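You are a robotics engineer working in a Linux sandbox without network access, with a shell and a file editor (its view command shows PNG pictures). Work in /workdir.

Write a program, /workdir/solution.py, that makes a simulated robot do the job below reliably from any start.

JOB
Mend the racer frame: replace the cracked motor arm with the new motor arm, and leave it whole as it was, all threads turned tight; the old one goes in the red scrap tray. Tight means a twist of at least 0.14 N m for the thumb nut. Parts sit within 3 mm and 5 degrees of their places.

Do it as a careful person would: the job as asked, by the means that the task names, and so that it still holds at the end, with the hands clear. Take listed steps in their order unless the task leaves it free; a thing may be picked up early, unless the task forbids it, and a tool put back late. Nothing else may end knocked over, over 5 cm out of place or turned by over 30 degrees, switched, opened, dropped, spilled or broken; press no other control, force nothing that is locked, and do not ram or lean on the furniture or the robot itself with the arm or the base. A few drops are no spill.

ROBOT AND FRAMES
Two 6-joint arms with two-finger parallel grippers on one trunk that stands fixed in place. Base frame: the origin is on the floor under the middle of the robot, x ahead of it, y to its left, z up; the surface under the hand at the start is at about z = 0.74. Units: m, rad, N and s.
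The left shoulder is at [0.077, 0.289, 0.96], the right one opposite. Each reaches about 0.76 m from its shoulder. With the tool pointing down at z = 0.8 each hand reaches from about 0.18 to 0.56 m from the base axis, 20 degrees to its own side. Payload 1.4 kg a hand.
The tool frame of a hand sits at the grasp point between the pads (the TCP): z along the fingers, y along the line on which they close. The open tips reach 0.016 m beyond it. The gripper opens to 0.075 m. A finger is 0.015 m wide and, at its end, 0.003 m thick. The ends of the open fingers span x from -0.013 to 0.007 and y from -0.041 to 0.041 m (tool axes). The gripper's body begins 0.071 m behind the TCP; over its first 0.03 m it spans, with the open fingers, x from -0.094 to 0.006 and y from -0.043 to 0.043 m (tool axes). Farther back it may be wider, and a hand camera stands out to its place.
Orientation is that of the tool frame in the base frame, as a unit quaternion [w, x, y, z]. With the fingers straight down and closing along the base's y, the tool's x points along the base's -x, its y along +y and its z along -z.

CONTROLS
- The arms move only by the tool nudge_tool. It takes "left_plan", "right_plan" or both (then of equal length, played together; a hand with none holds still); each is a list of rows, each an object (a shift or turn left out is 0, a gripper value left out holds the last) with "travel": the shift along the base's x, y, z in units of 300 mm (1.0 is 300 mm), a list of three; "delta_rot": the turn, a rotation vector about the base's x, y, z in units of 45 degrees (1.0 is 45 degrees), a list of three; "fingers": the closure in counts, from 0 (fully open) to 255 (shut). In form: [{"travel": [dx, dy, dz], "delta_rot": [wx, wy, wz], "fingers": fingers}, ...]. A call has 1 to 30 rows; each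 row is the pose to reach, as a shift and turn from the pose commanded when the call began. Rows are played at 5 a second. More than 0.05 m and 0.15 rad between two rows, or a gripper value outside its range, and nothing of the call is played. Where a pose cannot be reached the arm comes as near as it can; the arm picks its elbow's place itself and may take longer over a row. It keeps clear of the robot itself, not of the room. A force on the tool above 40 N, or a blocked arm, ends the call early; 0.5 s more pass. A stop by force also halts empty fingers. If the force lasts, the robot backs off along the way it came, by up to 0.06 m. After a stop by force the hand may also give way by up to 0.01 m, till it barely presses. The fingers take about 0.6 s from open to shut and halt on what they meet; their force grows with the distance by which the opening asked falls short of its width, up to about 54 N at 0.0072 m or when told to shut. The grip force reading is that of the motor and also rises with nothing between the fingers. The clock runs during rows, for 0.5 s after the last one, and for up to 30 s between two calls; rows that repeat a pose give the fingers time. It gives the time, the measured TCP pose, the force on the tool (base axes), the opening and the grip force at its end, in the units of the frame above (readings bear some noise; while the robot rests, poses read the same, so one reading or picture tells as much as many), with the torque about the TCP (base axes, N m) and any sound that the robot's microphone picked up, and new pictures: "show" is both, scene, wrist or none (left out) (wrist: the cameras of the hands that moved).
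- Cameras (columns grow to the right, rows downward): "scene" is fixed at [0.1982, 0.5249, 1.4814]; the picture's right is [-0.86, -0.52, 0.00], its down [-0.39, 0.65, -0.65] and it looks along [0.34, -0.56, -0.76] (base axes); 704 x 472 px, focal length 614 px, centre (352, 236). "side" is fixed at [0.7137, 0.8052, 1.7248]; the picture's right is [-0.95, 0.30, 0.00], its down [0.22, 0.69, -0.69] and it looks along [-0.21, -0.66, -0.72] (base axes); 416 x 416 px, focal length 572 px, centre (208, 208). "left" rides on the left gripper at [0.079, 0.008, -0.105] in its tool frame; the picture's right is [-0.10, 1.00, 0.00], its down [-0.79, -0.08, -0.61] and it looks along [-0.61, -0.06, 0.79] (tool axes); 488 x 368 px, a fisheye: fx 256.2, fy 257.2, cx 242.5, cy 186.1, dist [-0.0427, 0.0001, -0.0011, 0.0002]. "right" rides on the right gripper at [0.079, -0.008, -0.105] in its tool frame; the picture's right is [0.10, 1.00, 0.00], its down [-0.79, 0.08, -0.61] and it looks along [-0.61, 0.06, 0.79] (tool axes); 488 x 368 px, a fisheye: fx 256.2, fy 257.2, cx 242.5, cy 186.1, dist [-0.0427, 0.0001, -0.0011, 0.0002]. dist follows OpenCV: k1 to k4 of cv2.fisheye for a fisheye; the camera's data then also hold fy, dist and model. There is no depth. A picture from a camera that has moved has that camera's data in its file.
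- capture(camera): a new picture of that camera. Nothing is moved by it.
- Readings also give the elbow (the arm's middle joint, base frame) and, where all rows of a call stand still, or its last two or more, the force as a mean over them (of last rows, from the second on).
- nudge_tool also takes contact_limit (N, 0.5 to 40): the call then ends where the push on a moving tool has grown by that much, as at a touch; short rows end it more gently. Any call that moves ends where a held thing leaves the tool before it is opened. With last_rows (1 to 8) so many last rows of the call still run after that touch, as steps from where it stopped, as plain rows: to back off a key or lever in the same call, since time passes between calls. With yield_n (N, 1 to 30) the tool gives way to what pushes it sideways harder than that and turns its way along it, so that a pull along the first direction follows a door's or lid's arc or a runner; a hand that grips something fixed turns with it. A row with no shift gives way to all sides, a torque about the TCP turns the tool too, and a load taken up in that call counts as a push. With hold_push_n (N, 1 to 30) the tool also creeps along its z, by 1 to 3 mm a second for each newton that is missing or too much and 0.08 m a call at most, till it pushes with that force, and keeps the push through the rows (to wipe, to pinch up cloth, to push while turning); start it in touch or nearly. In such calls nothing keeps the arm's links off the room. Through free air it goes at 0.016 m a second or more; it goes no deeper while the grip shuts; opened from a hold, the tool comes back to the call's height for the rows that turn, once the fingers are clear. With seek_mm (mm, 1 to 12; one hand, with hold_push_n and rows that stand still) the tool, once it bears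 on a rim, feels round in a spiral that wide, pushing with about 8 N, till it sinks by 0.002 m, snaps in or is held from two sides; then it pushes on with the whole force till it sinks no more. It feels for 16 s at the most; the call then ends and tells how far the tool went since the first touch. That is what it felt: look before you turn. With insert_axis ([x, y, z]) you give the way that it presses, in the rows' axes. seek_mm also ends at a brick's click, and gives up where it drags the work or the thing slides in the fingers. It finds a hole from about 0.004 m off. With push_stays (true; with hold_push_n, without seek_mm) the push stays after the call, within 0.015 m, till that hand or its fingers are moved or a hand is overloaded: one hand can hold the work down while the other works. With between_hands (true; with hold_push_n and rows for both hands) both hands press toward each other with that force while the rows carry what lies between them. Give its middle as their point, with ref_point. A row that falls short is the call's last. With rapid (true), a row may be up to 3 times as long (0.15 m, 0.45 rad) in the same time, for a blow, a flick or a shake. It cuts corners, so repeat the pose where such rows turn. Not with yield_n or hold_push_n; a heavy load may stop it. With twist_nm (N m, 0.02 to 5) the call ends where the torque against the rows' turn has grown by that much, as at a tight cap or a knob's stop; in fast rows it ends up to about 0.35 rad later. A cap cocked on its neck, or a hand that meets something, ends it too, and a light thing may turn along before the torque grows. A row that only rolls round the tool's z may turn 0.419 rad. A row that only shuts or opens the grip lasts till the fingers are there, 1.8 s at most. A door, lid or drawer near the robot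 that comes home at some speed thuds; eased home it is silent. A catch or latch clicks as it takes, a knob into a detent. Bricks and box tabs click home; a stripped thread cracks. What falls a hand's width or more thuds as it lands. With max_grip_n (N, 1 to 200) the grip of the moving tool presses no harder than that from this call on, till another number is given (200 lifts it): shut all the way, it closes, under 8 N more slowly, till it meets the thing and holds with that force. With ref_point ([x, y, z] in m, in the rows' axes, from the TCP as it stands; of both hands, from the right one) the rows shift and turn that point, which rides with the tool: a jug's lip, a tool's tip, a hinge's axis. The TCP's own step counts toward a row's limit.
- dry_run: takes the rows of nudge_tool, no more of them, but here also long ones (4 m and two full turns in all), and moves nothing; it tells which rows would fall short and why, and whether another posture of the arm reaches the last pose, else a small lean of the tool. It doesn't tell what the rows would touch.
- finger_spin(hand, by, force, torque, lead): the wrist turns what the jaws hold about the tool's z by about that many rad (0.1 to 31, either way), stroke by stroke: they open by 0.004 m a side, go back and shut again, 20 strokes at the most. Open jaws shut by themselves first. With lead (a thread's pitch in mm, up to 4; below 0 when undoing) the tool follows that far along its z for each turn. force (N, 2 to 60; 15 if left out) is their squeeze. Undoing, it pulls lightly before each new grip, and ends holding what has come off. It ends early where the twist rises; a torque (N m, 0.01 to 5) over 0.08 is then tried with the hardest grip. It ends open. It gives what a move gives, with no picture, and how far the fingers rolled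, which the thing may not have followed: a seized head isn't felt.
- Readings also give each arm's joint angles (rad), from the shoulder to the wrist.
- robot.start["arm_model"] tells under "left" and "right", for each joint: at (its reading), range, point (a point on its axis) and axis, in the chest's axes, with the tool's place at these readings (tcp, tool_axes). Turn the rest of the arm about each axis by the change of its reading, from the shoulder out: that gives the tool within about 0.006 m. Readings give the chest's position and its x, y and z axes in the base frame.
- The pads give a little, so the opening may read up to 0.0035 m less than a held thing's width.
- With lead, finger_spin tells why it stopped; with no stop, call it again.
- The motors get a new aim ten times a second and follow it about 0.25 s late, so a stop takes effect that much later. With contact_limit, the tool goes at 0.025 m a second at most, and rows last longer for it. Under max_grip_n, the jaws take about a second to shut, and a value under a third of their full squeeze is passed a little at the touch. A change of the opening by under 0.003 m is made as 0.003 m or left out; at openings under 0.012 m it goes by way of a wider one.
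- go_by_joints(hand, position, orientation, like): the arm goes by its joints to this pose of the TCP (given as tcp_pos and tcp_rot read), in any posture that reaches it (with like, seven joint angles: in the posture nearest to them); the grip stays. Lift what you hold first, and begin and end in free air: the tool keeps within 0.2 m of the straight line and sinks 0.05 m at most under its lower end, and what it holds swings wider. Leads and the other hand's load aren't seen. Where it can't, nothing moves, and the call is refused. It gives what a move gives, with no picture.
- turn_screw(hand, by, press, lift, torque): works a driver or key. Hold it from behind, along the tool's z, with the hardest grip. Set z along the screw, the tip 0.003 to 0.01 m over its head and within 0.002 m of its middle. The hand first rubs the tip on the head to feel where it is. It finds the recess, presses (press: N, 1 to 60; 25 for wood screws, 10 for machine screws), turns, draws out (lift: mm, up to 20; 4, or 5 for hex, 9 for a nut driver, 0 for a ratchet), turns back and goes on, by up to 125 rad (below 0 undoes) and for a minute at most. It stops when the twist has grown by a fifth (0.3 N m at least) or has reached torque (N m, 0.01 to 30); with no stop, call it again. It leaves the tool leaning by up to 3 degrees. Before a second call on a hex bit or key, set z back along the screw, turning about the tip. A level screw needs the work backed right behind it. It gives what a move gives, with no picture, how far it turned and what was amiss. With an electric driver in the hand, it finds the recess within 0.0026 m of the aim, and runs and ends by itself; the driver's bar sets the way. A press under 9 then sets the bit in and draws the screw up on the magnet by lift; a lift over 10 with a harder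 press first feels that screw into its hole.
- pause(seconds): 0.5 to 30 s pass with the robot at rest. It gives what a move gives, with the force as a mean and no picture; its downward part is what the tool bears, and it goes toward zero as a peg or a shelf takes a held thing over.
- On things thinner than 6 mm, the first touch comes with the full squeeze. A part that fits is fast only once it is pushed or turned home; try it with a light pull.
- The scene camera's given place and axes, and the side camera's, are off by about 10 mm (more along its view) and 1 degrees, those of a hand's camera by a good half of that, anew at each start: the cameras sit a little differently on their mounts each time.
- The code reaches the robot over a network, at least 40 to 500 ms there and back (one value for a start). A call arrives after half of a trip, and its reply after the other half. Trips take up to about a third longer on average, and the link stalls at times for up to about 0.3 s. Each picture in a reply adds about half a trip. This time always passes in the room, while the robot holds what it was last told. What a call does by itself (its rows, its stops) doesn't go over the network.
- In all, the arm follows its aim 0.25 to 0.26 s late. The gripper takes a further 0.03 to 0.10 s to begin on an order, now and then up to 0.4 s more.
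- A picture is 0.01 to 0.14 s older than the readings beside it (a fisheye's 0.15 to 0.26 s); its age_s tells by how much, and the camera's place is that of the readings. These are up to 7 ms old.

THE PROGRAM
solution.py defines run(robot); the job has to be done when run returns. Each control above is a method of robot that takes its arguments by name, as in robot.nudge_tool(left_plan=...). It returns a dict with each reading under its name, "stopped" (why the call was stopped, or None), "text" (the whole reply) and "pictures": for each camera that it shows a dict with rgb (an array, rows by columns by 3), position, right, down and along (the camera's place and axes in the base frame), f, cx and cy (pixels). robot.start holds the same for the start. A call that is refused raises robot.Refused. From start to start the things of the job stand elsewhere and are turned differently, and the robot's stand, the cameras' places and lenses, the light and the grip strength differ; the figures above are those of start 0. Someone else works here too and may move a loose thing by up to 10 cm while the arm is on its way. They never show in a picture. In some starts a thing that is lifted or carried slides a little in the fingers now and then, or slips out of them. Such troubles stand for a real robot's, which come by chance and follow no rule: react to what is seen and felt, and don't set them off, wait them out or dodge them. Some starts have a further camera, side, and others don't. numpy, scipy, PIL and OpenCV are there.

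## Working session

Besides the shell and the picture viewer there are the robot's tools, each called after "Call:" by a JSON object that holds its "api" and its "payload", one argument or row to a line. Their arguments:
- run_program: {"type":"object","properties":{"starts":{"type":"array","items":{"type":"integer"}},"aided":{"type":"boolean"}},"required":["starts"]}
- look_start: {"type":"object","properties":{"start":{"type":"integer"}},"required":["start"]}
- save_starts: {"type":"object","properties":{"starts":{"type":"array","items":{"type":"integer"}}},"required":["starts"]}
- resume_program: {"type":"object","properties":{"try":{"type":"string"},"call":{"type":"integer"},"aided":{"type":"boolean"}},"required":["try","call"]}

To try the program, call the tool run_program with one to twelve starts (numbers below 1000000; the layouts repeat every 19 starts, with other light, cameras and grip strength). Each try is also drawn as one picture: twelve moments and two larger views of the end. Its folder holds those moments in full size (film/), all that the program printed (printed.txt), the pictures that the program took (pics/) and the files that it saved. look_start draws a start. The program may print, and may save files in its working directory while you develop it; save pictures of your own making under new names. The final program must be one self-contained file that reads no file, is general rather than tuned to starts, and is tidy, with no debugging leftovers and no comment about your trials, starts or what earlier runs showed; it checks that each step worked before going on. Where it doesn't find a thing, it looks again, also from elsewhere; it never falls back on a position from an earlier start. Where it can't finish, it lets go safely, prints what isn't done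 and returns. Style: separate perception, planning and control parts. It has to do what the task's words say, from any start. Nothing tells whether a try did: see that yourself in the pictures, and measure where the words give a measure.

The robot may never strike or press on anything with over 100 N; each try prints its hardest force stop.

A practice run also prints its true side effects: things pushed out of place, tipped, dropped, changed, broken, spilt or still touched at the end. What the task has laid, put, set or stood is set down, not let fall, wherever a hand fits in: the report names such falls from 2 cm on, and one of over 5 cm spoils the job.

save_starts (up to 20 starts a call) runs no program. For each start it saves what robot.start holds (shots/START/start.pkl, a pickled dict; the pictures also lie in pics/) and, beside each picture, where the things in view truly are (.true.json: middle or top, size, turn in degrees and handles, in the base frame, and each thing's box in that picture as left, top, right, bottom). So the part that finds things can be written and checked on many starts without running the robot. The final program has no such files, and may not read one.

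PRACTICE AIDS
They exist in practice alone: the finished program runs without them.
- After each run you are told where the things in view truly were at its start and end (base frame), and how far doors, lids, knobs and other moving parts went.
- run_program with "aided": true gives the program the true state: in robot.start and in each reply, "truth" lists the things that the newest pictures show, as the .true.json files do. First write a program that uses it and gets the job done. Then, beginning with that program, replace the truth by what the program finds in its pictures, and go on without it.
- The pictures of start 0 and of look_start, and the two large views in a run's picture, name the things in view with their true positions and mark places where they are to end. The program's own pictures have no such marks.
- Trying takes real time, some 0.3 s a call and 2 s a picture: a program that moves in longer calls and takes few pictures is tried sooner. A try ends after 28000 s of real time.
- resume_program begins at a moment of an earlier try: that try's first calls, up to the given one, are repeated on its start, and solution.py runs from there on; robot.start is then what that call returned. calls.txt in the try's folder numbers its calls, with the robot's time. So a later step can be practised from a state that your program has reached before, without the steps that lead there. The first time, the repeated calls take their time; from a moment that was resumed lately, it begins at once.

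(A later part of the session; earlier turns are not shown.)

View /workdir/v/z0.png

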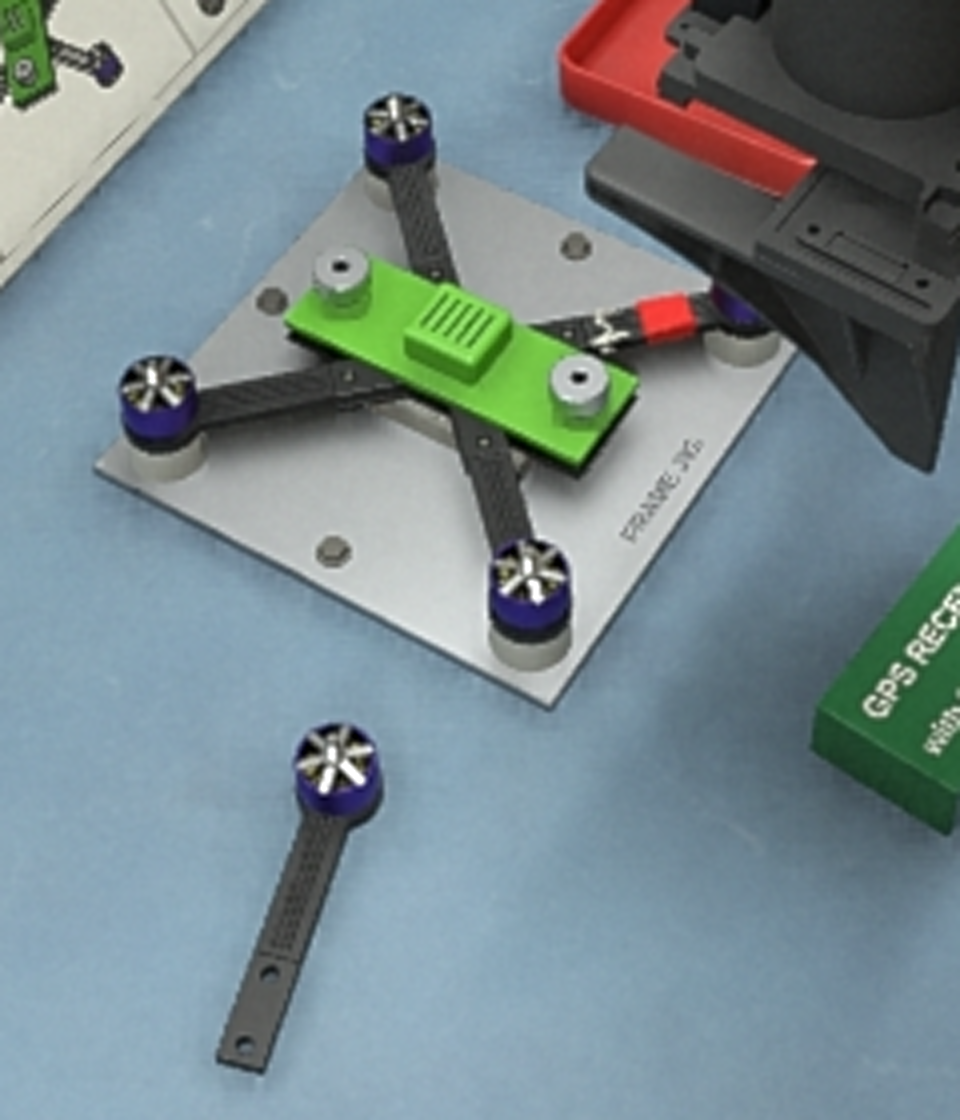

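View /workdir/v/z1.png

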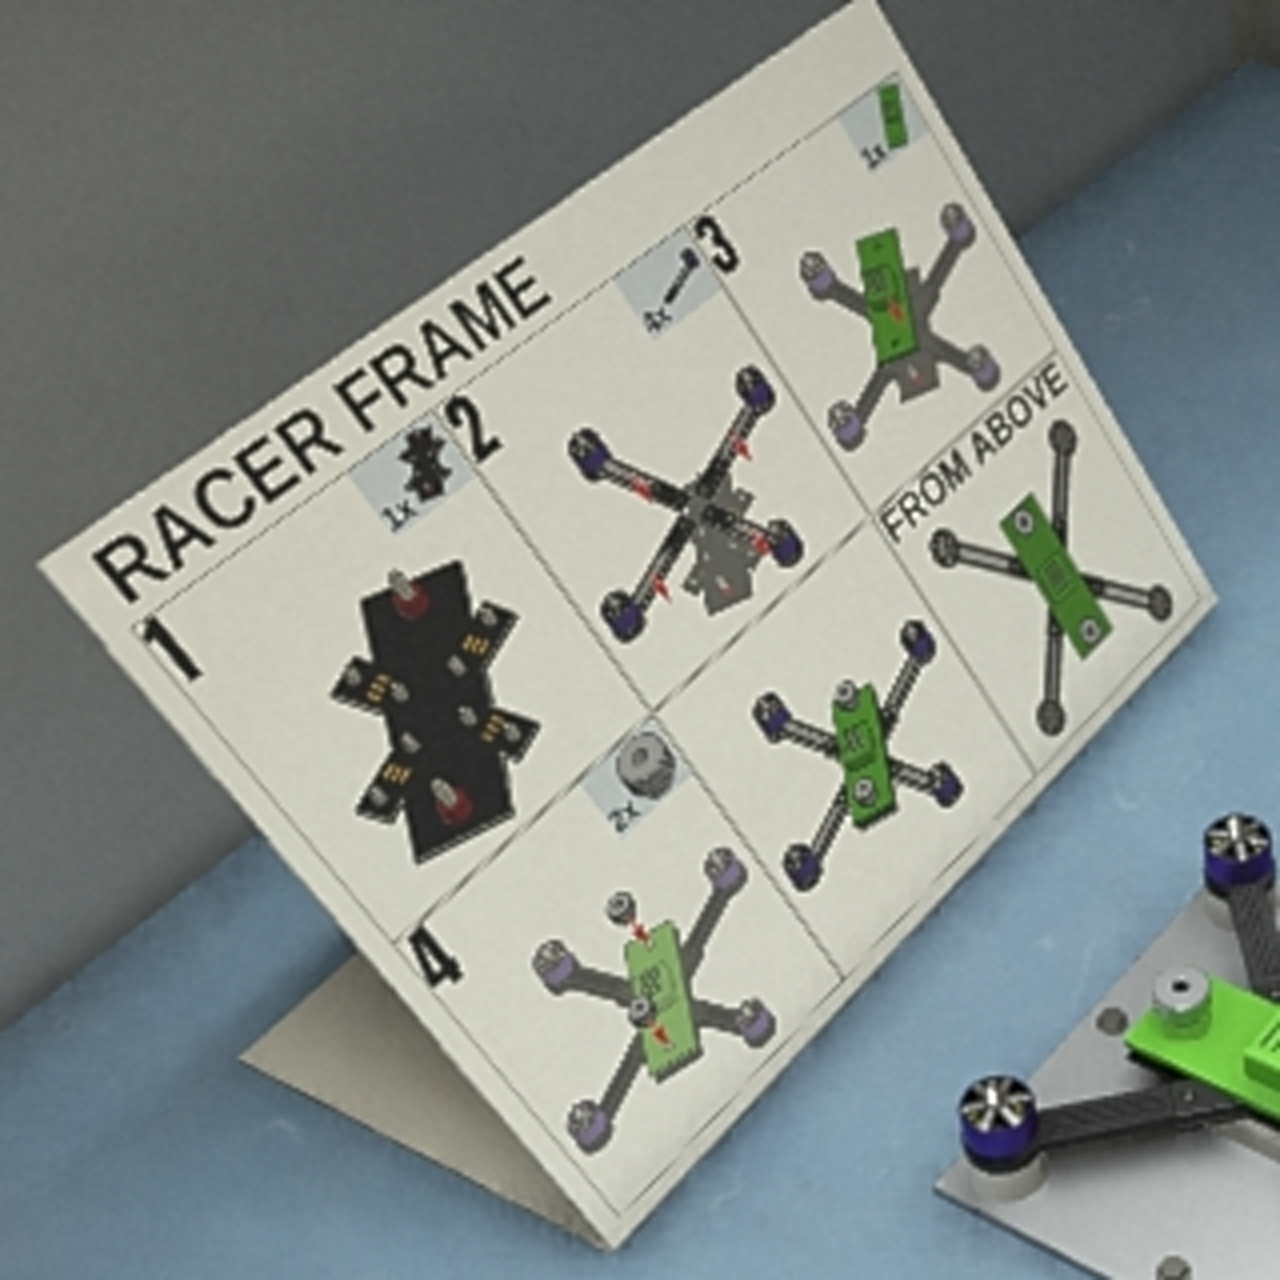

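View /workdir/v/sc0.png

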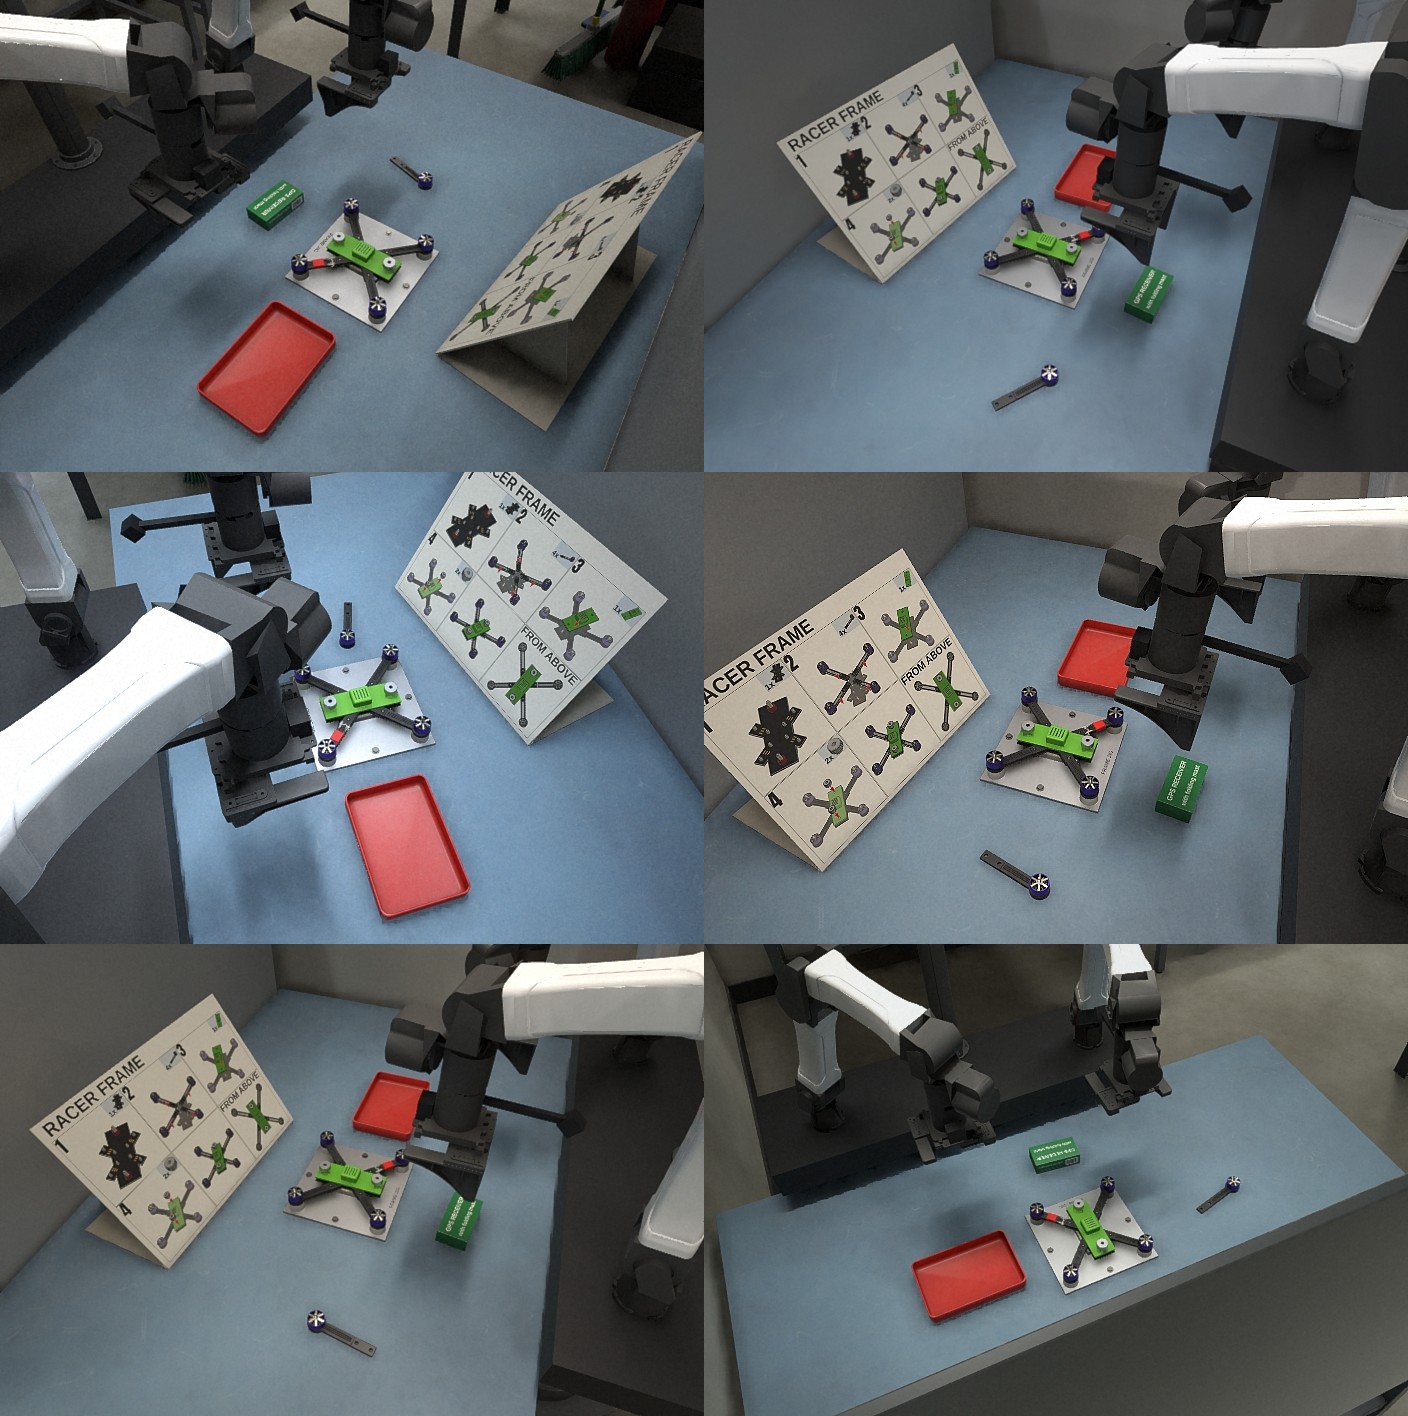

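View /workdir/v/sc1.png

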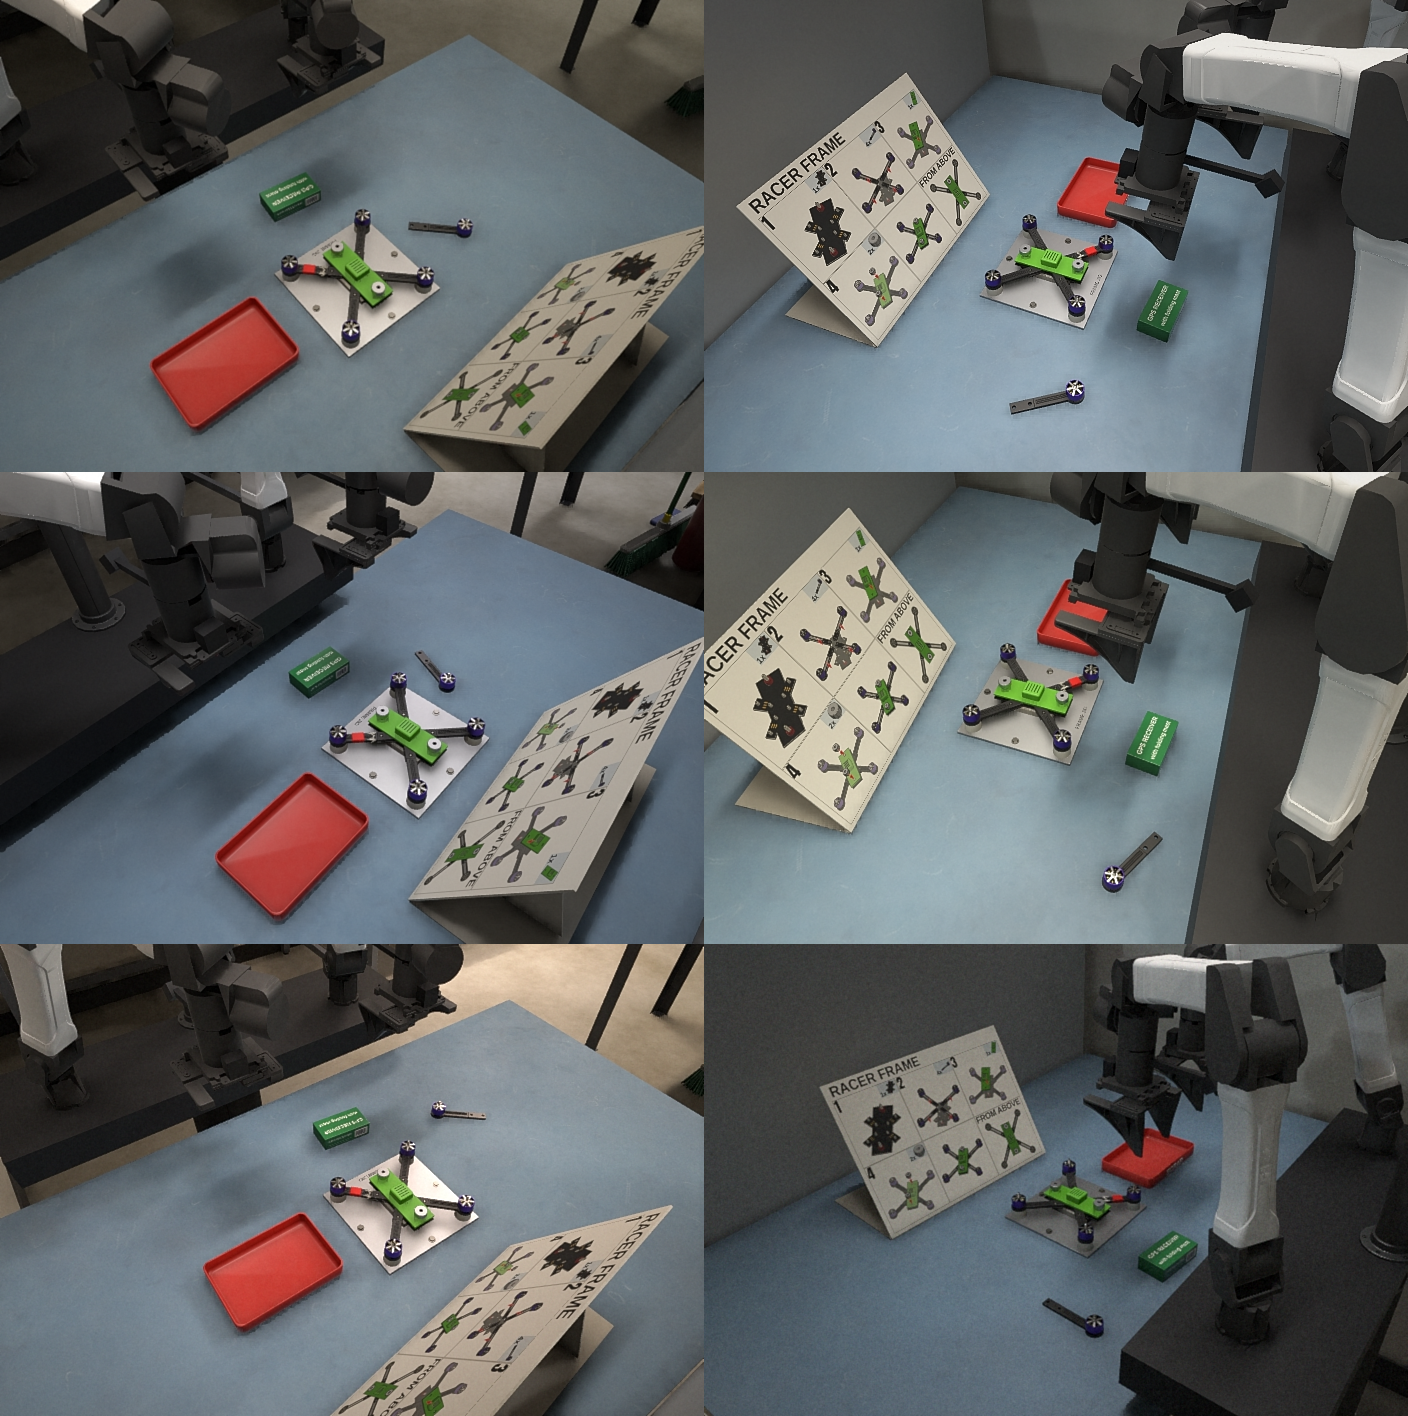

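View /workdir/v/sc2.png

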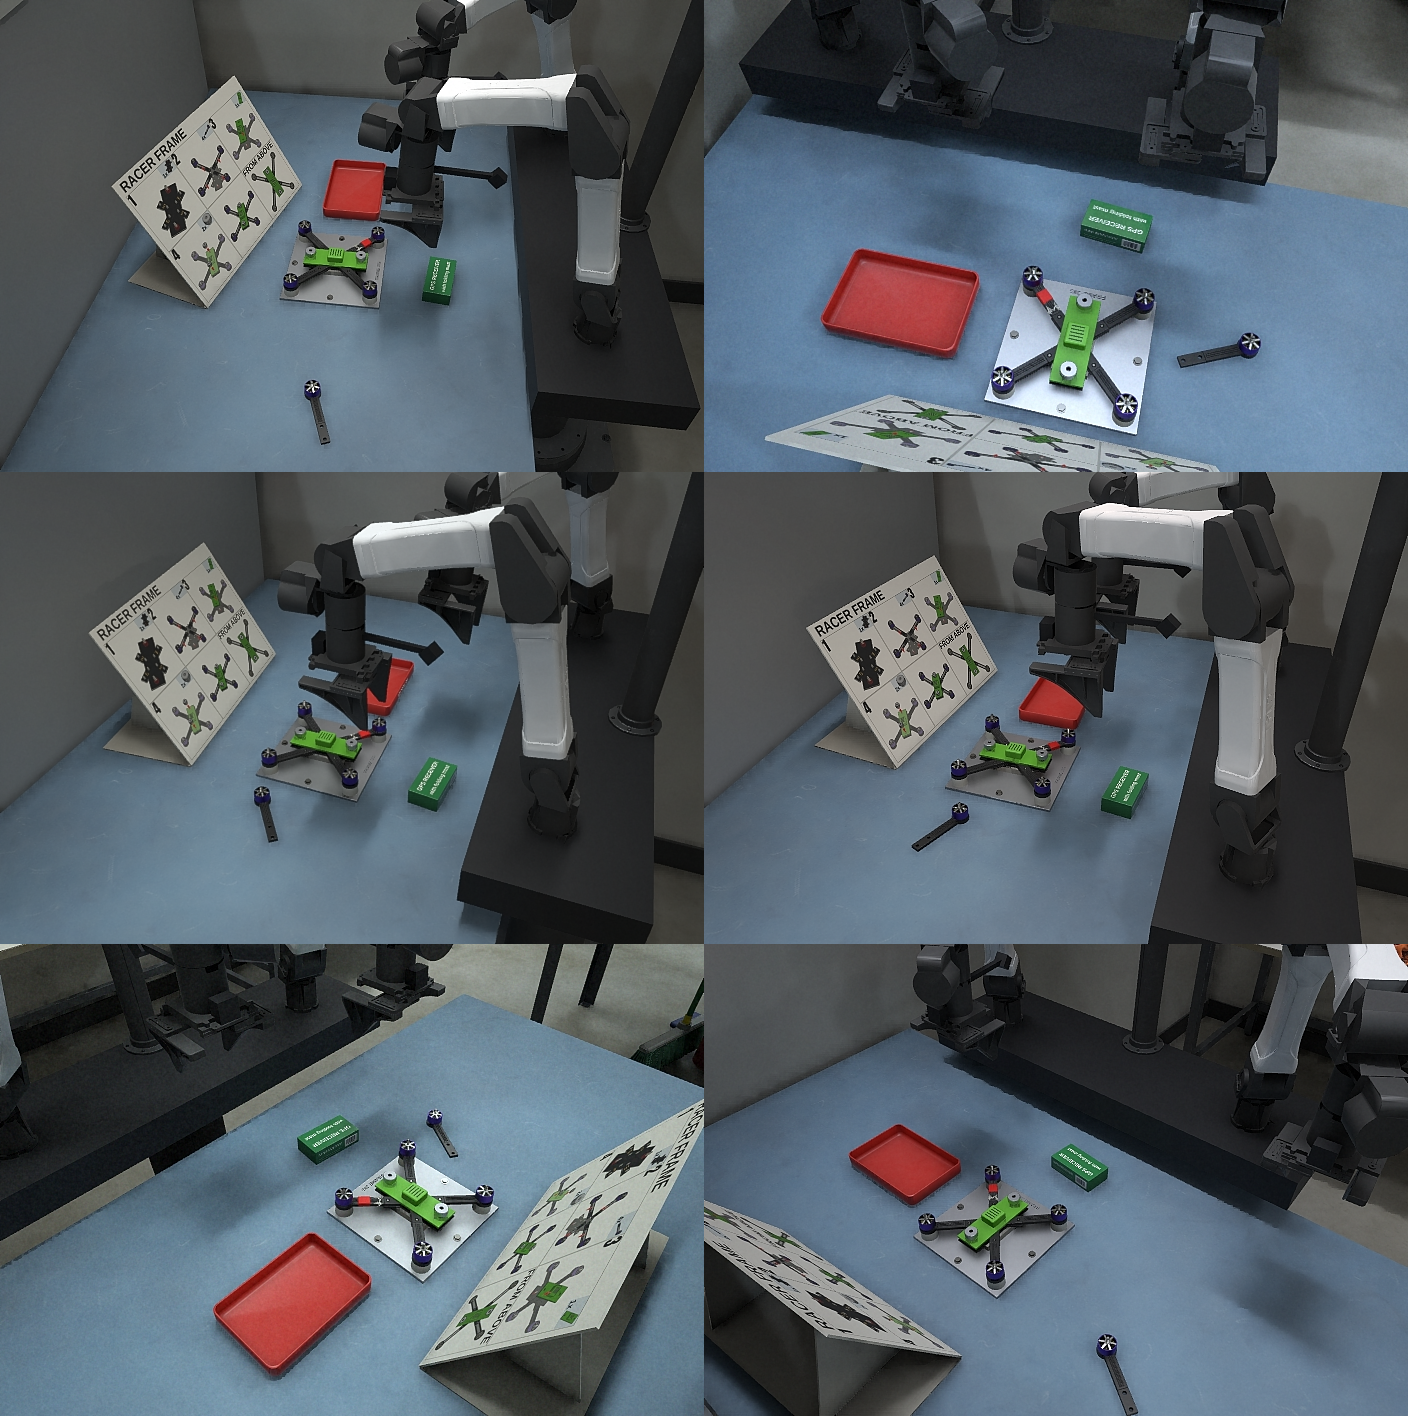

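```bash
mkdir -p /workdir/dev; cd /workdir; cat > dev/base.py <<'EOF'
import numpy as np, pickle, os, sys, time, math
from scipy.spatial.transform import Rotation as Rot
DOWN = np.diag([-1.,1.,-1.])
def quat2R(q): return Rot.from_quat([q[1],q[2],q[3],q[0]]).as_matrix()
def Rz(a): return Rot.from_rotvec([0,0,a]).as_matrix()
def Ry(a): return Rot.from_rotvec([0,a,0]).as_matrix()
def Rx(a): return Rot.from_rotvec([a,0,0]).as_matrix()
def ori(yaw=0,lean=0): return Rz(math.radians(yaw))@Ry(-math.radians(lean))@DOWN
class Dev:
    def __init__(s,robot,hand='left'):
        s.r=robot; s.h=hand; s.last=robot.start; s.log=[('start',{},robot.start)]
    def call(s,name,**kw):
        out=getattr(s.r,name)(**kw)
        s.log.append((name,kw,out))
        if s.h+'_tcp_pos' in out: s.last=out
        return out
    def save(s): pickle.dump(s.log,open('log.pkl','wb'))
    def pose(s): return np.array(s.last[s.h+'_tcp_pos']),quat2R(s.last[s.h+'_tcp_rot'])
    def rel(s,d=(0,0,0),w=(0,0,0),fingers=None,step=0.03,astep=0.12,hold=1,**kw):
        d=np.array(d,float); w=np.array(w,float)
        n=int(max(1,math.ceil(np.linalg.norm(d)/step),math.ceil(np.linalg.norm(w)/astep)))
        n=min(n,30-hold)
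        rows=[]
        for i in list(range(1,n+1))+[n]*hold:
            row={'travel':list(d*i/n/0.3),'delta_rot':list(w*i/n/(math.pi/4))}
            if fingers is not None: row['fingers']=fingers
            rows.append(row)
        return s.call('nudge_tool',**{s.h+'_plan':rows},**kw)
    def goto(s,p,R,it=1,**kw):
        for k in range(it):
            p0,R0=s.pose()
            o=s.rel(np.array(p)-p0,Rot.from_matrix(R@R0.T).as_rotvec(),**kw)
        return o
    def cap(s,c=None): return s.call('capture',camera=c or s.h)
    def show(s,tag=''):
        p,R=s.pose(); o=s.last
        print(tag,'t=%.1f'%o['clock'],np.round(p*1000,1),'rot',np.round(np.degrees(Rot.from_matrix(R@DOWN).as_rotvec()),1),'F',o[s.h+'_force'],'T',o[s.h+'_torque'],'w',o[s.h+'_grip_width'],o[s.h+'_gripper_force'],o['stopped'])
EOF
cat > dev/e1.py <<'EOF'
def run(robot):
    print(os.getcwd(), os.listdir('.'), [m for m in dir(robot) if not m.startswith('_')])
    D=Dev(robot)
    T={t['name']:t for t in robot.start['truth']} if isinstance(robot.start['truth'],list) else robot.start['truth']
    print(type(robot.start['truth']), list(T)[:20])
    c=np.array(T['racer body']['centre'])
    views=[((-0.05,0,0.90),0,0),((-0.05,0,0.85),0,0),((0,0,0.83),0,-15),((0,0,0.87),0,-30),((-0.05,0,0.825),0,0),((-0.05,-0.05,0.83),45,0),((0,0,0.84),90,0),((0,0,0.84),-45,0),((0,0,0.84),-90,0),((0.05,0,0.83),0,20)]
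    for i,(d,yaw,lean) in enumerate(views):
        p=np.array([c[0]+d[0],c[1]+d[1],d[2]])
        o=D.goto(p,ori(yaw,lean)); D.show('a')
        if i==0: print(o['text'], list(o))
        o=D.goto(p,ori(yaw,lean),show='wrist'); D.show('b')
        print('   target',p,yaw,lean,o['left_joint angles'])
    print(o['text'])
    for f in (64,128,180,220,255):
        o=D.rel(fingers=f,hold=3,show='wrist'); D.show(f)
    o=D.cap('scene'); print(o['text'],list(o))
    D.save()
EOF
cat dev/base.py dev/e1.py > solution.py
```

```text
(no output)
```

Call:
{"api": "run_program", "payload": {
  "starts": [1],
  "aided": true
}}

```text
start 1: the program ran to its end; ended at 45 s after 26 calls; force stops 0; side effects: none; picture: runs/002_start1/film.png
truly, at the start (base frame, m): motor arm middle [0.529, 0.101, 0.78], turned -45.0 degrees; motor arm middle [0.529, 0.199, 0.78], turned 45.0 degrees; motor arm middle [0.431, 0.199, 0.78], turned 135.0 degrees; motor arm middle [0.431, 0.402, 0.757], turned -18.0 degrees; clamp plate middle [0.48, 0.15, 0.779], turned -90.0 degrees; thumb nut middle [0.428, 0.15, 0.781], turned -90.0 degrees; thumb nut middle [0.532, 0.15, 0.781], turned -90.0 degrees; cracked motor arm middle [0.431, 0.101, 0.78], turned -135.0 degrees; red scrap tray top [0.47, -0.1, 0.744], turned -90.0 degrees; receiver box middle [0.265, 0.17, 0.755], turned -96.0 degrees; racer body middle [0.48, 0.15, 0.763], turned -90.0 degrees; scrap tray middle [0.47, -0.1, 0.754], turned -90.0 degrees
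truly, at the end (base frame, m): motor arm middle [0.529, 0.101, 0.78], turned -45.0 degrees; motor arm middle [0.529, 0.199, 0.78], turned 45.0 degrees; motor arm middle [0.431, 0.199, 0.78], turned 135.0 degrees; motor arm middle [0.431, 0.402, 0.757], turned -18.0 degrees; clamp plate middle [0.48, 0.15, 0.779], turned -90.0 degrees; thumb nut middle [0.428, 0.15, 0.781], turned -90.0 degrees; thumb nut middle [0.532, 0.15, 0.781], turned -90.0 degrees; cracked motor arm middle [0.431, 0.101, 0.78], turned -135.0 degrees; red scrap tray top [0.47, -0.1, 0.744], turned -90.0 degrees; racer body middle [0.48, 0.15, 0.763], turned -90.0 degrees; receiver box middle [0.265, 0.17, 0.755], turned -96.0 degrees; leaflet middle [0.79, 0.263, 0.873], turned -96.0 degrees; scrap tray middle [0.47, -0.1, 0.754], turned -90.0 degrees
e
b t=20.2 [478.5 150.6 838.6] rot [ 0.3  0.  89.8] F [-1.1, -0.3, -0.4] T [0.01, 0.0, 0.0] w 0.0749 0.0 None
   target [0.48 0.15 0.84] 90 0 [0.248, 0.717, 0.0, 1.417, 1.012, 1.573, 1.815]
a t=25.3 [481.3 151.8 844. ] rot [ -0.6   1.9 -43.4] F [4.5, -1.8, -0.2] T [0.0, -0.01, 0.0] w 0.0749 0.1 None
b t=26.4 [478.7 149.6 838.7] rot [ -0.5   0.7 -44.7] F [4.1, -1.0, 0.2] T [0.0, 0.05, 0.03] w 0.0749 0.0 None
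   target [0.48 0.15 0.84] -45 0 [0.38, 0.967, 0.0, 0.969, 1.216, 1.562, -0.4]
a t=28.9 [481.9 150.5 840.8] rot [ -0.4  -0.4 -90.2] F [2.6, -1.6, 0.6] T [0.0, 0.03, 0.03] w 0.0749 0.0 None
b t=30.1 [479.8 149.6 840.1] rot [ -0.3  -0.4 -90.4] F [2.8, -0.7, -0.1] T [-0.01, 0.07, 0.0] w 0.0749 0.1 None
   target [0.48 0.15 0.84] -90 0 [0.433, 0.834, 0.0, 1.203, 1.1, 1.566, -1.145]
a t=34.0 [527.  145.4 829.8] rot [  0.9 -19.1  -1.2] F [1.1, -0.7, 0.5] T [-0.01, 0.03, -0.02] w 0.0749 0.0 None
b t=35.1 [531.3 152.5 829.6] rot [  0.8 -19.8   0. ] F [1.6, -0.6, -1.2] T [0.04, 0.05, -0.04] w 0.0749 0.1 None
   target [0.53 0.15 0.83] 0 20 [0.318, 0.826, 0.0, 1.26, 0.731, 1.688, 0.297]
clock: 35.1
left_tcp_pos: [0.5313, 0.1525, 0.8296]
left_tcp_rot: [0.172, 0.0, 0.985, 0.007]
left_force: [1.6, -0.6, -1.2]
left_torque: [0.04, 0.05, -0.04]
left_grip_width: 0.0749
left_gripper_force: 0.1
left_joint angles: [0.318, 0.826, 0.0, 1.26, 0.731, 1.688, 0.297]
left_elbow: [0.2632, 0.2331, 1.139]
right_tcp_pos: [0.2748, -0.0249, 0.969]
right_tcp_rot: [0.009, -0.001, 1.0, 0.01]
right_force: [-0.6, 0.5, -0.2]
right_torque: [-0.01, 0.0, -0.02]
right_grip_width: 0.0749
right_gripper_force: 0.0
right_joint angles: [0.817, 0.384, 0.0, 1.405, 1.325, 1.571, 0.813]
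right_elbow: [0.1421, -0.2131, 1.2051]
left joints allow a turn about the tool's z of: [2.443, -1.745]
chest position: [0.0001, 0.0003, 0.9601]
chest axes: [[1.0, 0.0, 0.0], [0.0, 1.0, 0.0], [0.0, 0.0, 1.0]]
64 t=37.0 [531.1 152.4 829.4] rot [  0.6 -20.1   0.3] F [1.9, -0.8, 0.0] T [0.0, -0.01, -0.01] w 0.0559 0.0 None
128 t=38.9 [531.2 152.5 829.5] rot [  0.6 -20.1   0.3] F [-0.1, 0.1, -0.4] T [0.02, 0.0, -0.01] w 0.037 0.0 None
180 t=40.8 [531.3 152.5 829.7] rot [  0.6 -20.1   0.2] F [0.0, 0.6, -1.4] T [0.01, -0.02, -0.02] w 0.0221 0.1 None
220 t=42.7 [531.4 152.6 829.8] rot [  0.6 -20.1   0.3] F [0.6, 0.1, -0.2] T [-0.01, -0.04, -0.01] w 0.0101 0.0 None
255 t=44.5 [531.5 152.6 829.9] rot [  0.6 -20.1   0.3] F [1.7, -0.5, -0.7] T [0.0, -0.03, 0.02] w 0.0 39.0 None
taken ['stopped', 'text', 'taken', 'truth', 'pictures']
```

```bash
cd /workdir; ls runs/002_start1 runs/002_start1/pics | head -70; head -c 3500 runs/002_start1/printed.txt; head -c 1200 runs/002_start1/calls.txt
```

```text
runs/002_start1:
calls.txt
film
film.png
log.pkl
pics
printed.txt
solution.py

runs/002_start1/pics:
000_left.json
000_left.png
000_right.json
000_right.png
000_scene.json
000_scene.png
000_side.json
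000_side.png
002_left.json
002_left.png
004_left.json
004_left.png
007_left.json
007_left.png
009_left.json
009_left.png
012_left.json
012_left.png
014_left.json
014_left.png
017_left.json
017_left.png
020_left.json
020_left.png
022_left.json
022_left.png
025_left.json
025_left.png
026_left.json
026_left.png
027_left.json
027_left.png
028_left.json
028_left.png
030_left.json
030_left.png
031_left.json
031_left.png
032_scene.json
032_scene.png
/workdir/runs/002_start1 ['.link', 'solution.py', 'printed.txt', 'pics'] ['Refused', 'start']
<class 'list'> ['motor arm', 'clamp plate', 'thumb nut', 'cracked motor arm', 'red scrap tray', 'receiver box', 'racer body', 'scrap tray']
a t=2.1 [432.2 150.6 901.5] rot [-1.  -0.7 -0.2] F [-2.2, 1.5, -0.4] T [-0.01, -0.01, -0.03] w 0.0749 0.1 None
clock: 2.1
left_tcp_pos: [0.4322, 0.1506, 0.9015]
left_tcp_rot: [0.006, 0.002, 1.0, -0.009]
left_force: [-2.2, 1.5, -0.4]
left_torque: [-0.01, -0.01, -0.03]
left_grip_width: 0.0749
left_gripper_force: 0.1
left_joint angles: [0.34, 0.682, 0.0, 1.218, 1.223, 1.557, 0.337]
left_elbow: [0.236, 0.238, 1.165]
right_tcp_pos: [0.2748, -0.0249, 0.9691]
right_tcp_rot: [0.01, -0.001, 1.0, 0.01]
right_force: [-0.2, 0.0, -0.1]
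right_torque: [0.01, 0.01, -0.02]
right_grip_width: 0.0749
right_gripper_force: 0.0
right_joint angles: [0.815, 0.384, 0.0, 1.405, 1.325, 1.571, 0.813]
right_elbow: [0.1421, -0.2131, 1.2051]
left joints allow a turn about the tool's z of: [2.443, -1.745]
chest position: [0.0001, 0.0003, 0.9601]
chest axes: [[1.0, 0.0, 0.0], [0.0, 1.0, 0.0], [0.0, 0.0, 1.0]] ['stopped', 'text', 'clock', 'left_tcp_pos', 'left_tcp_rot', 'left_force', 'left_torque', 'left_grip_width', 'left_gripper_force', 'left_joint angles', 'left_elbow', 'right_tcp_pos', 'right_tcp_rot', 'right_force', 'right_torque', 'right_grip_width', 'right_gripper_force', 'right_joint angles', 'right_elbow', "left joints allow a turn about the tool's z of", 'chest position', 'chest axes', 'truth', 'pictures']
b t=3.2 [430.6 150.3 900.2] rot [0.1 0.1 0.1] F [-0.5, 1.4, 0.7] T [-0.02, -0.01, -0.01] w 0.0749 0.0 None
   target [0.43 0.15 0.9 ] 0 0 [0.347, 0.7, 0.0, 1.199, 1.246, 1.573, 0.349]
a t=4.7 [429.5 149.9 856.8] rot [0.2 0.3 0.1] F [0.7, 0.5, 0.9] T [0.02, 0.05, 0.0] w 0.0749 0.0 None
b t=5.9 [428.6 149.7 848. ] rot [0.1 0.1 0. ] F [-0.1, 0.0, 0.9] T [-0.03, 0.02, 0.0] w 0.0749 0.1 None
   target [0.43 0.15 0.85] 0 0 [0.349, 0.733, 0.0, 1.349, 1.061, 1.573, 0.351]
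a t=7.3 [477.7 146.2 829.3] rot [0.2 7.5 0.1] F [-5.9, 1.5, -0.7] T [-0.02, -0.12, 0.02] w 0.0749 0.1 None
b t=8.3 [481.2 145.3 828.5] rot [-0.1  6.9  0.1] F [-2.4, 0.0, -0.8] T [0.0, -0.15, 0.02] w 0.0749 0.0 None
   target [0.48 0.15 0.83] 0 -15 [0.309, 1.19, 0.0, 0.606, 1.461, 1.532, 0.307]
a t=9.4 [480.3 145.8 827.4] rot [-0.2  7.3  0.2] F [-2.5, 1.2, -0.6] T [-0.01, -0.23, 0.02] w 0.0749 0.0 None
b t=10.3 [477.9 146.7 825.5] rot [0.  7.9 0.2] F [3.2, -1.7, 0.5] T [-0.01, -0.07, 0.01] w 0.0749 0.0 None
   target [0.48 0.15 0.87] 0 -30 [0.307, 1.194, 0.0, 0.614, 1.464, 1.529, 0.307]
a t=11.8 [419.5 154.6 829.9] rot [-0.1  4.2 -0.5] F [2.7, -1.2, 0.5] T [-0.04, 0.01, -0.03] w 0.0749 0.1 None
b t=13.0 [423.1 151.9 817.3] rot [0.6 1.4 0.1] F [2.9, -0.5, -0.4] T [0.01, 0.02, -0.03] w 0.0749 0.1 None
   target [0.43  0.15  0.825] 0 0 [0.349, 0.775, 0.0, 1.41, 0.983, 1.571, 0.351]
a t=15.4 [430.6  98.7 828.4] rot [ 0.9 -0.6 45.2] F [0.6, 0.0, -0.9] T [-0.03, 0.0, -0.01] w 0.0749 0.1 None
b t=16.6 [432.1  99.6 831.6] rot [ 0.2 -0.7 45.3] F [1.9, -0.9, -0.1] T [0.0, -0.02, -0.03] w 0.0749 0.0 None
   target [0.43 0.1  0.83] 45 0 [0.401, 0.738, 0.0, 1.407, 0.991, 1.583, 1.192]
a t=19.1 [478.  149.9 837.6] rot [ 0.5 -0.4 89. ] F [0.3, -0.2, 0.3] T [0.02, 0.02, 0.01] w 0.0749 0.0 None
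b t=20.2 [478.5 150.6 838.6] rot [ 0.3  0.  89.8] F [-1.1, -0.3, -0.4] T [0.01, 0.0, 0.0] w 0.0749 0.0 None
   target [0.48 0.15 0.84] 90 0 [0.248, 0.717, 0.0, 1.417, 1.012, 1.573, 1.815]
a t=25.31 2.1 s nudge_tool
2 3.2 s nudge_tool
3 4.7 s nudge_tool
4 5.9 s nudge_tool
5 7.3 s nudge_tool
6 8.3 s nudge_tool
7 9.4 s nudge_tool
8 10.3 s nudge_tool
9 11.8 s nudge_tool
10 13.0 s nudge_tool
11 15.4 s nudge_tool
12 16.6 s nudge_tool
13 19.1 s nudge_tool
14 20.2 s nudge_tool
15 25.3 s nudge_tool
16 26.4 s nudge_tool
17 28.9 s nudge_tool
18 30.1 s nudge_tool
19 34.0 s nudge_tool
20 35.1 s nudge_tool
21 37.0 s nudge_tool
22 38.9 s nudge_tool
23 40.8 s nudge_tool
24 42.7 s nudge_tool
25 44.5 s nudge_tool
26 44.9 s capture
```

```bash
cd /workdir; cat > dev/mont.py <<'EOF'
import cv2,sys,numpy as np
def mont(ims,cols,out,labels=None):
    h=max(i.shape[0] for i in ims); w=max(i.shape[1] for i in ims)
    rows=(len(ims)+cols-1)//cols
    M=np.zeros((rows*h,cols*w,3),np.uint8)
    for k,i in enumerate(ims):
        y,x=(k//cols)*h,(k%cols)*w
        M[y:y+i.shape[0],x:x+i.shape[1]]=i
        if labels: cv2.putText(M,str(labels[k]),(x+3,y+14),0,0.5,(0,255,255),1)
    cv2.imwrite(out,M)
if __name__=='__main__':
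    out,cols,sc=sys.argv[1],int(sys.argv[2]),float(sys.argv[3])
    fs=sys.argv[4:]; crop=None
    if ':' in fs[0]: crop=[int(x) for x in fs[0].split(':')]; fs=fs[1:]
    ims=[cv2.imread(f) for f in fs]
    if crop: ims=[i[crop[1]:crop[3],crop[0]:crop[2]] for i in ims]
    mont([cv2.resize(i,None,fx=sc,fy=sc,interpolation=cv2.INTER_CUBIC if sc>=1 else cv2.INTER_AREA) for i in ims],cols,out,[f.split('/')[-1][:-4] for f in fs])
EOF
cd runs/002_start1/pics; python3 ../../../dev/mont.py /workdir/v/m.png 3 1 002_left.png 004_left.png 007_left.png 012_left.png 014_left.png 017_left.png 020_left.png 022_left.png 025_left.png 027_left.png 028_left.png 031_left.png
```

```text
(no output)
```

View /workdir/v/m.png

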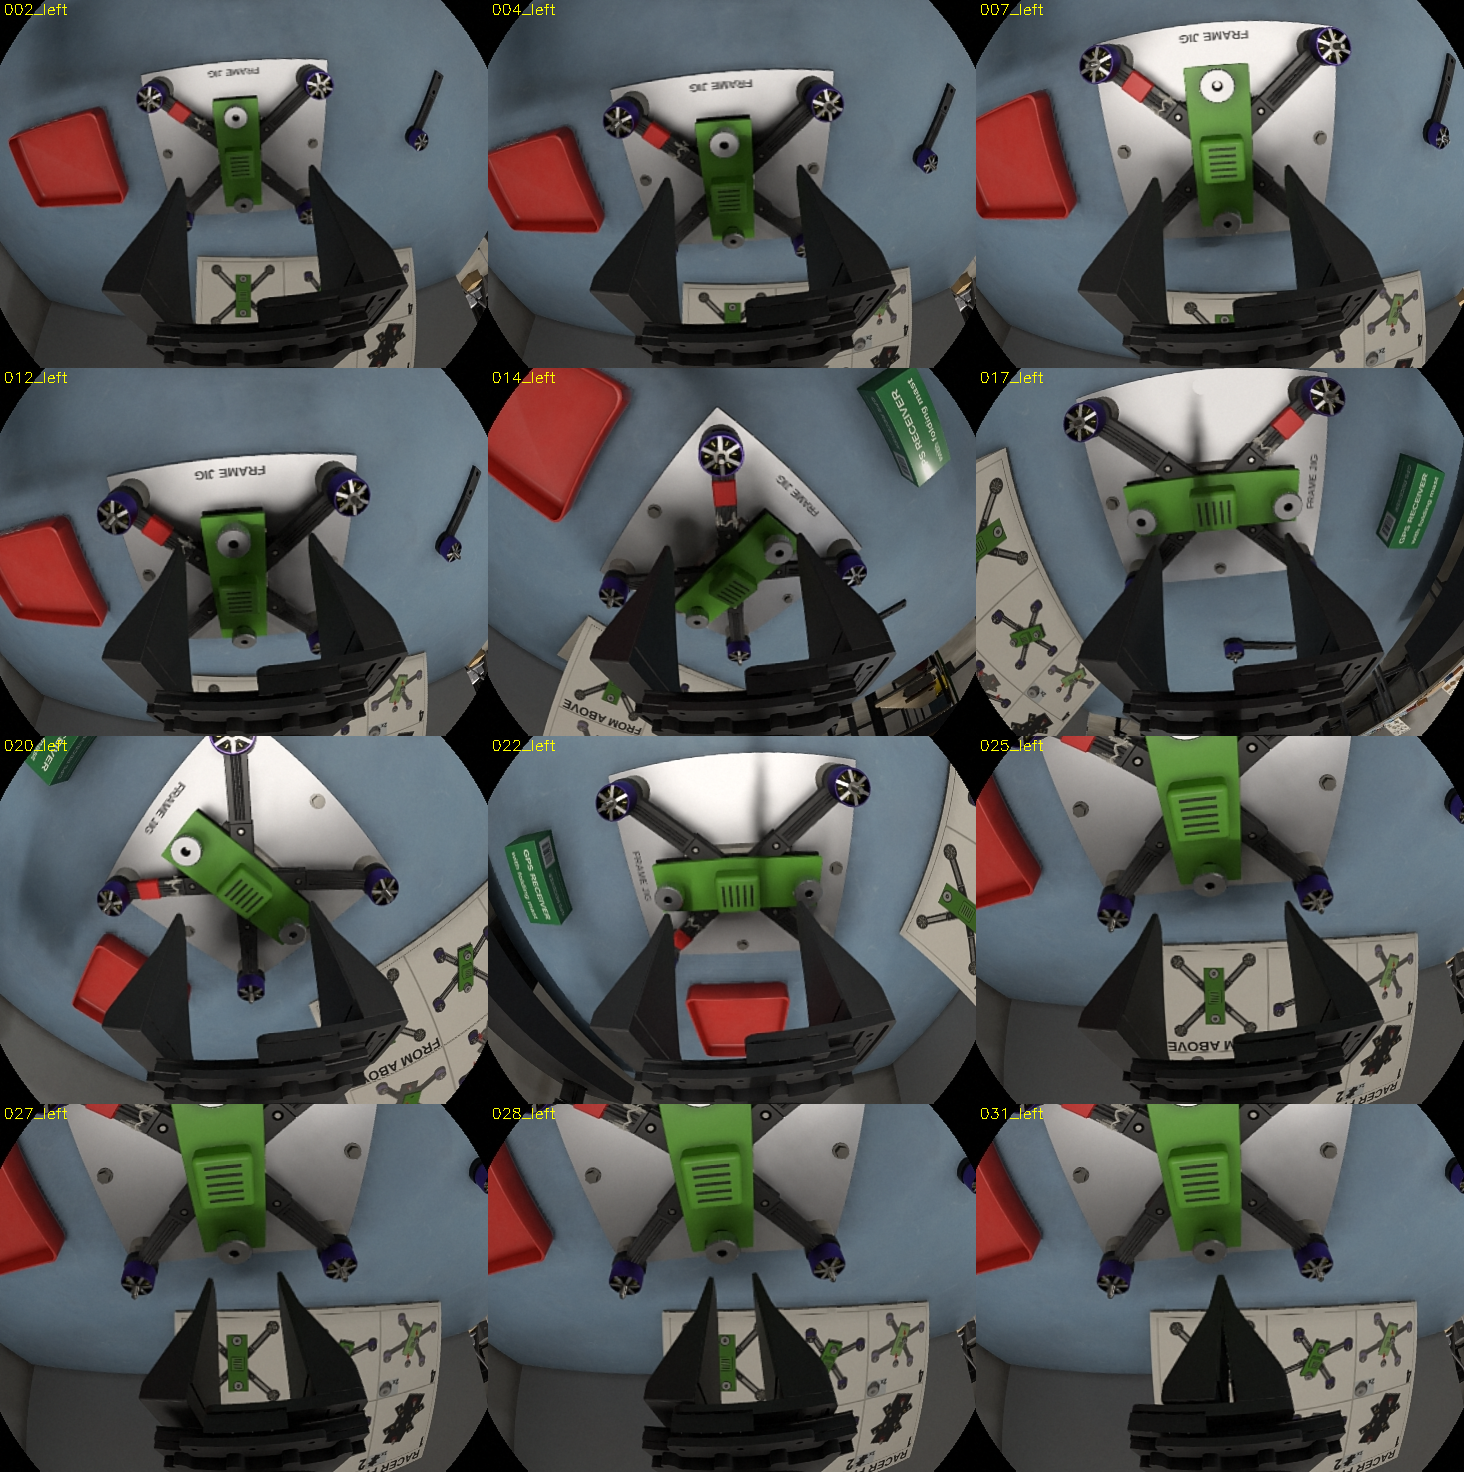

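```bash
cd /workdir/runs/002_start1/pics; python3 ../../../dev/mont.py /workdir/v/m.png 2 3 110:0:370:230 007_left.png 025_left.png 017_left.png 014_left.png
```

```text
(no output)
```

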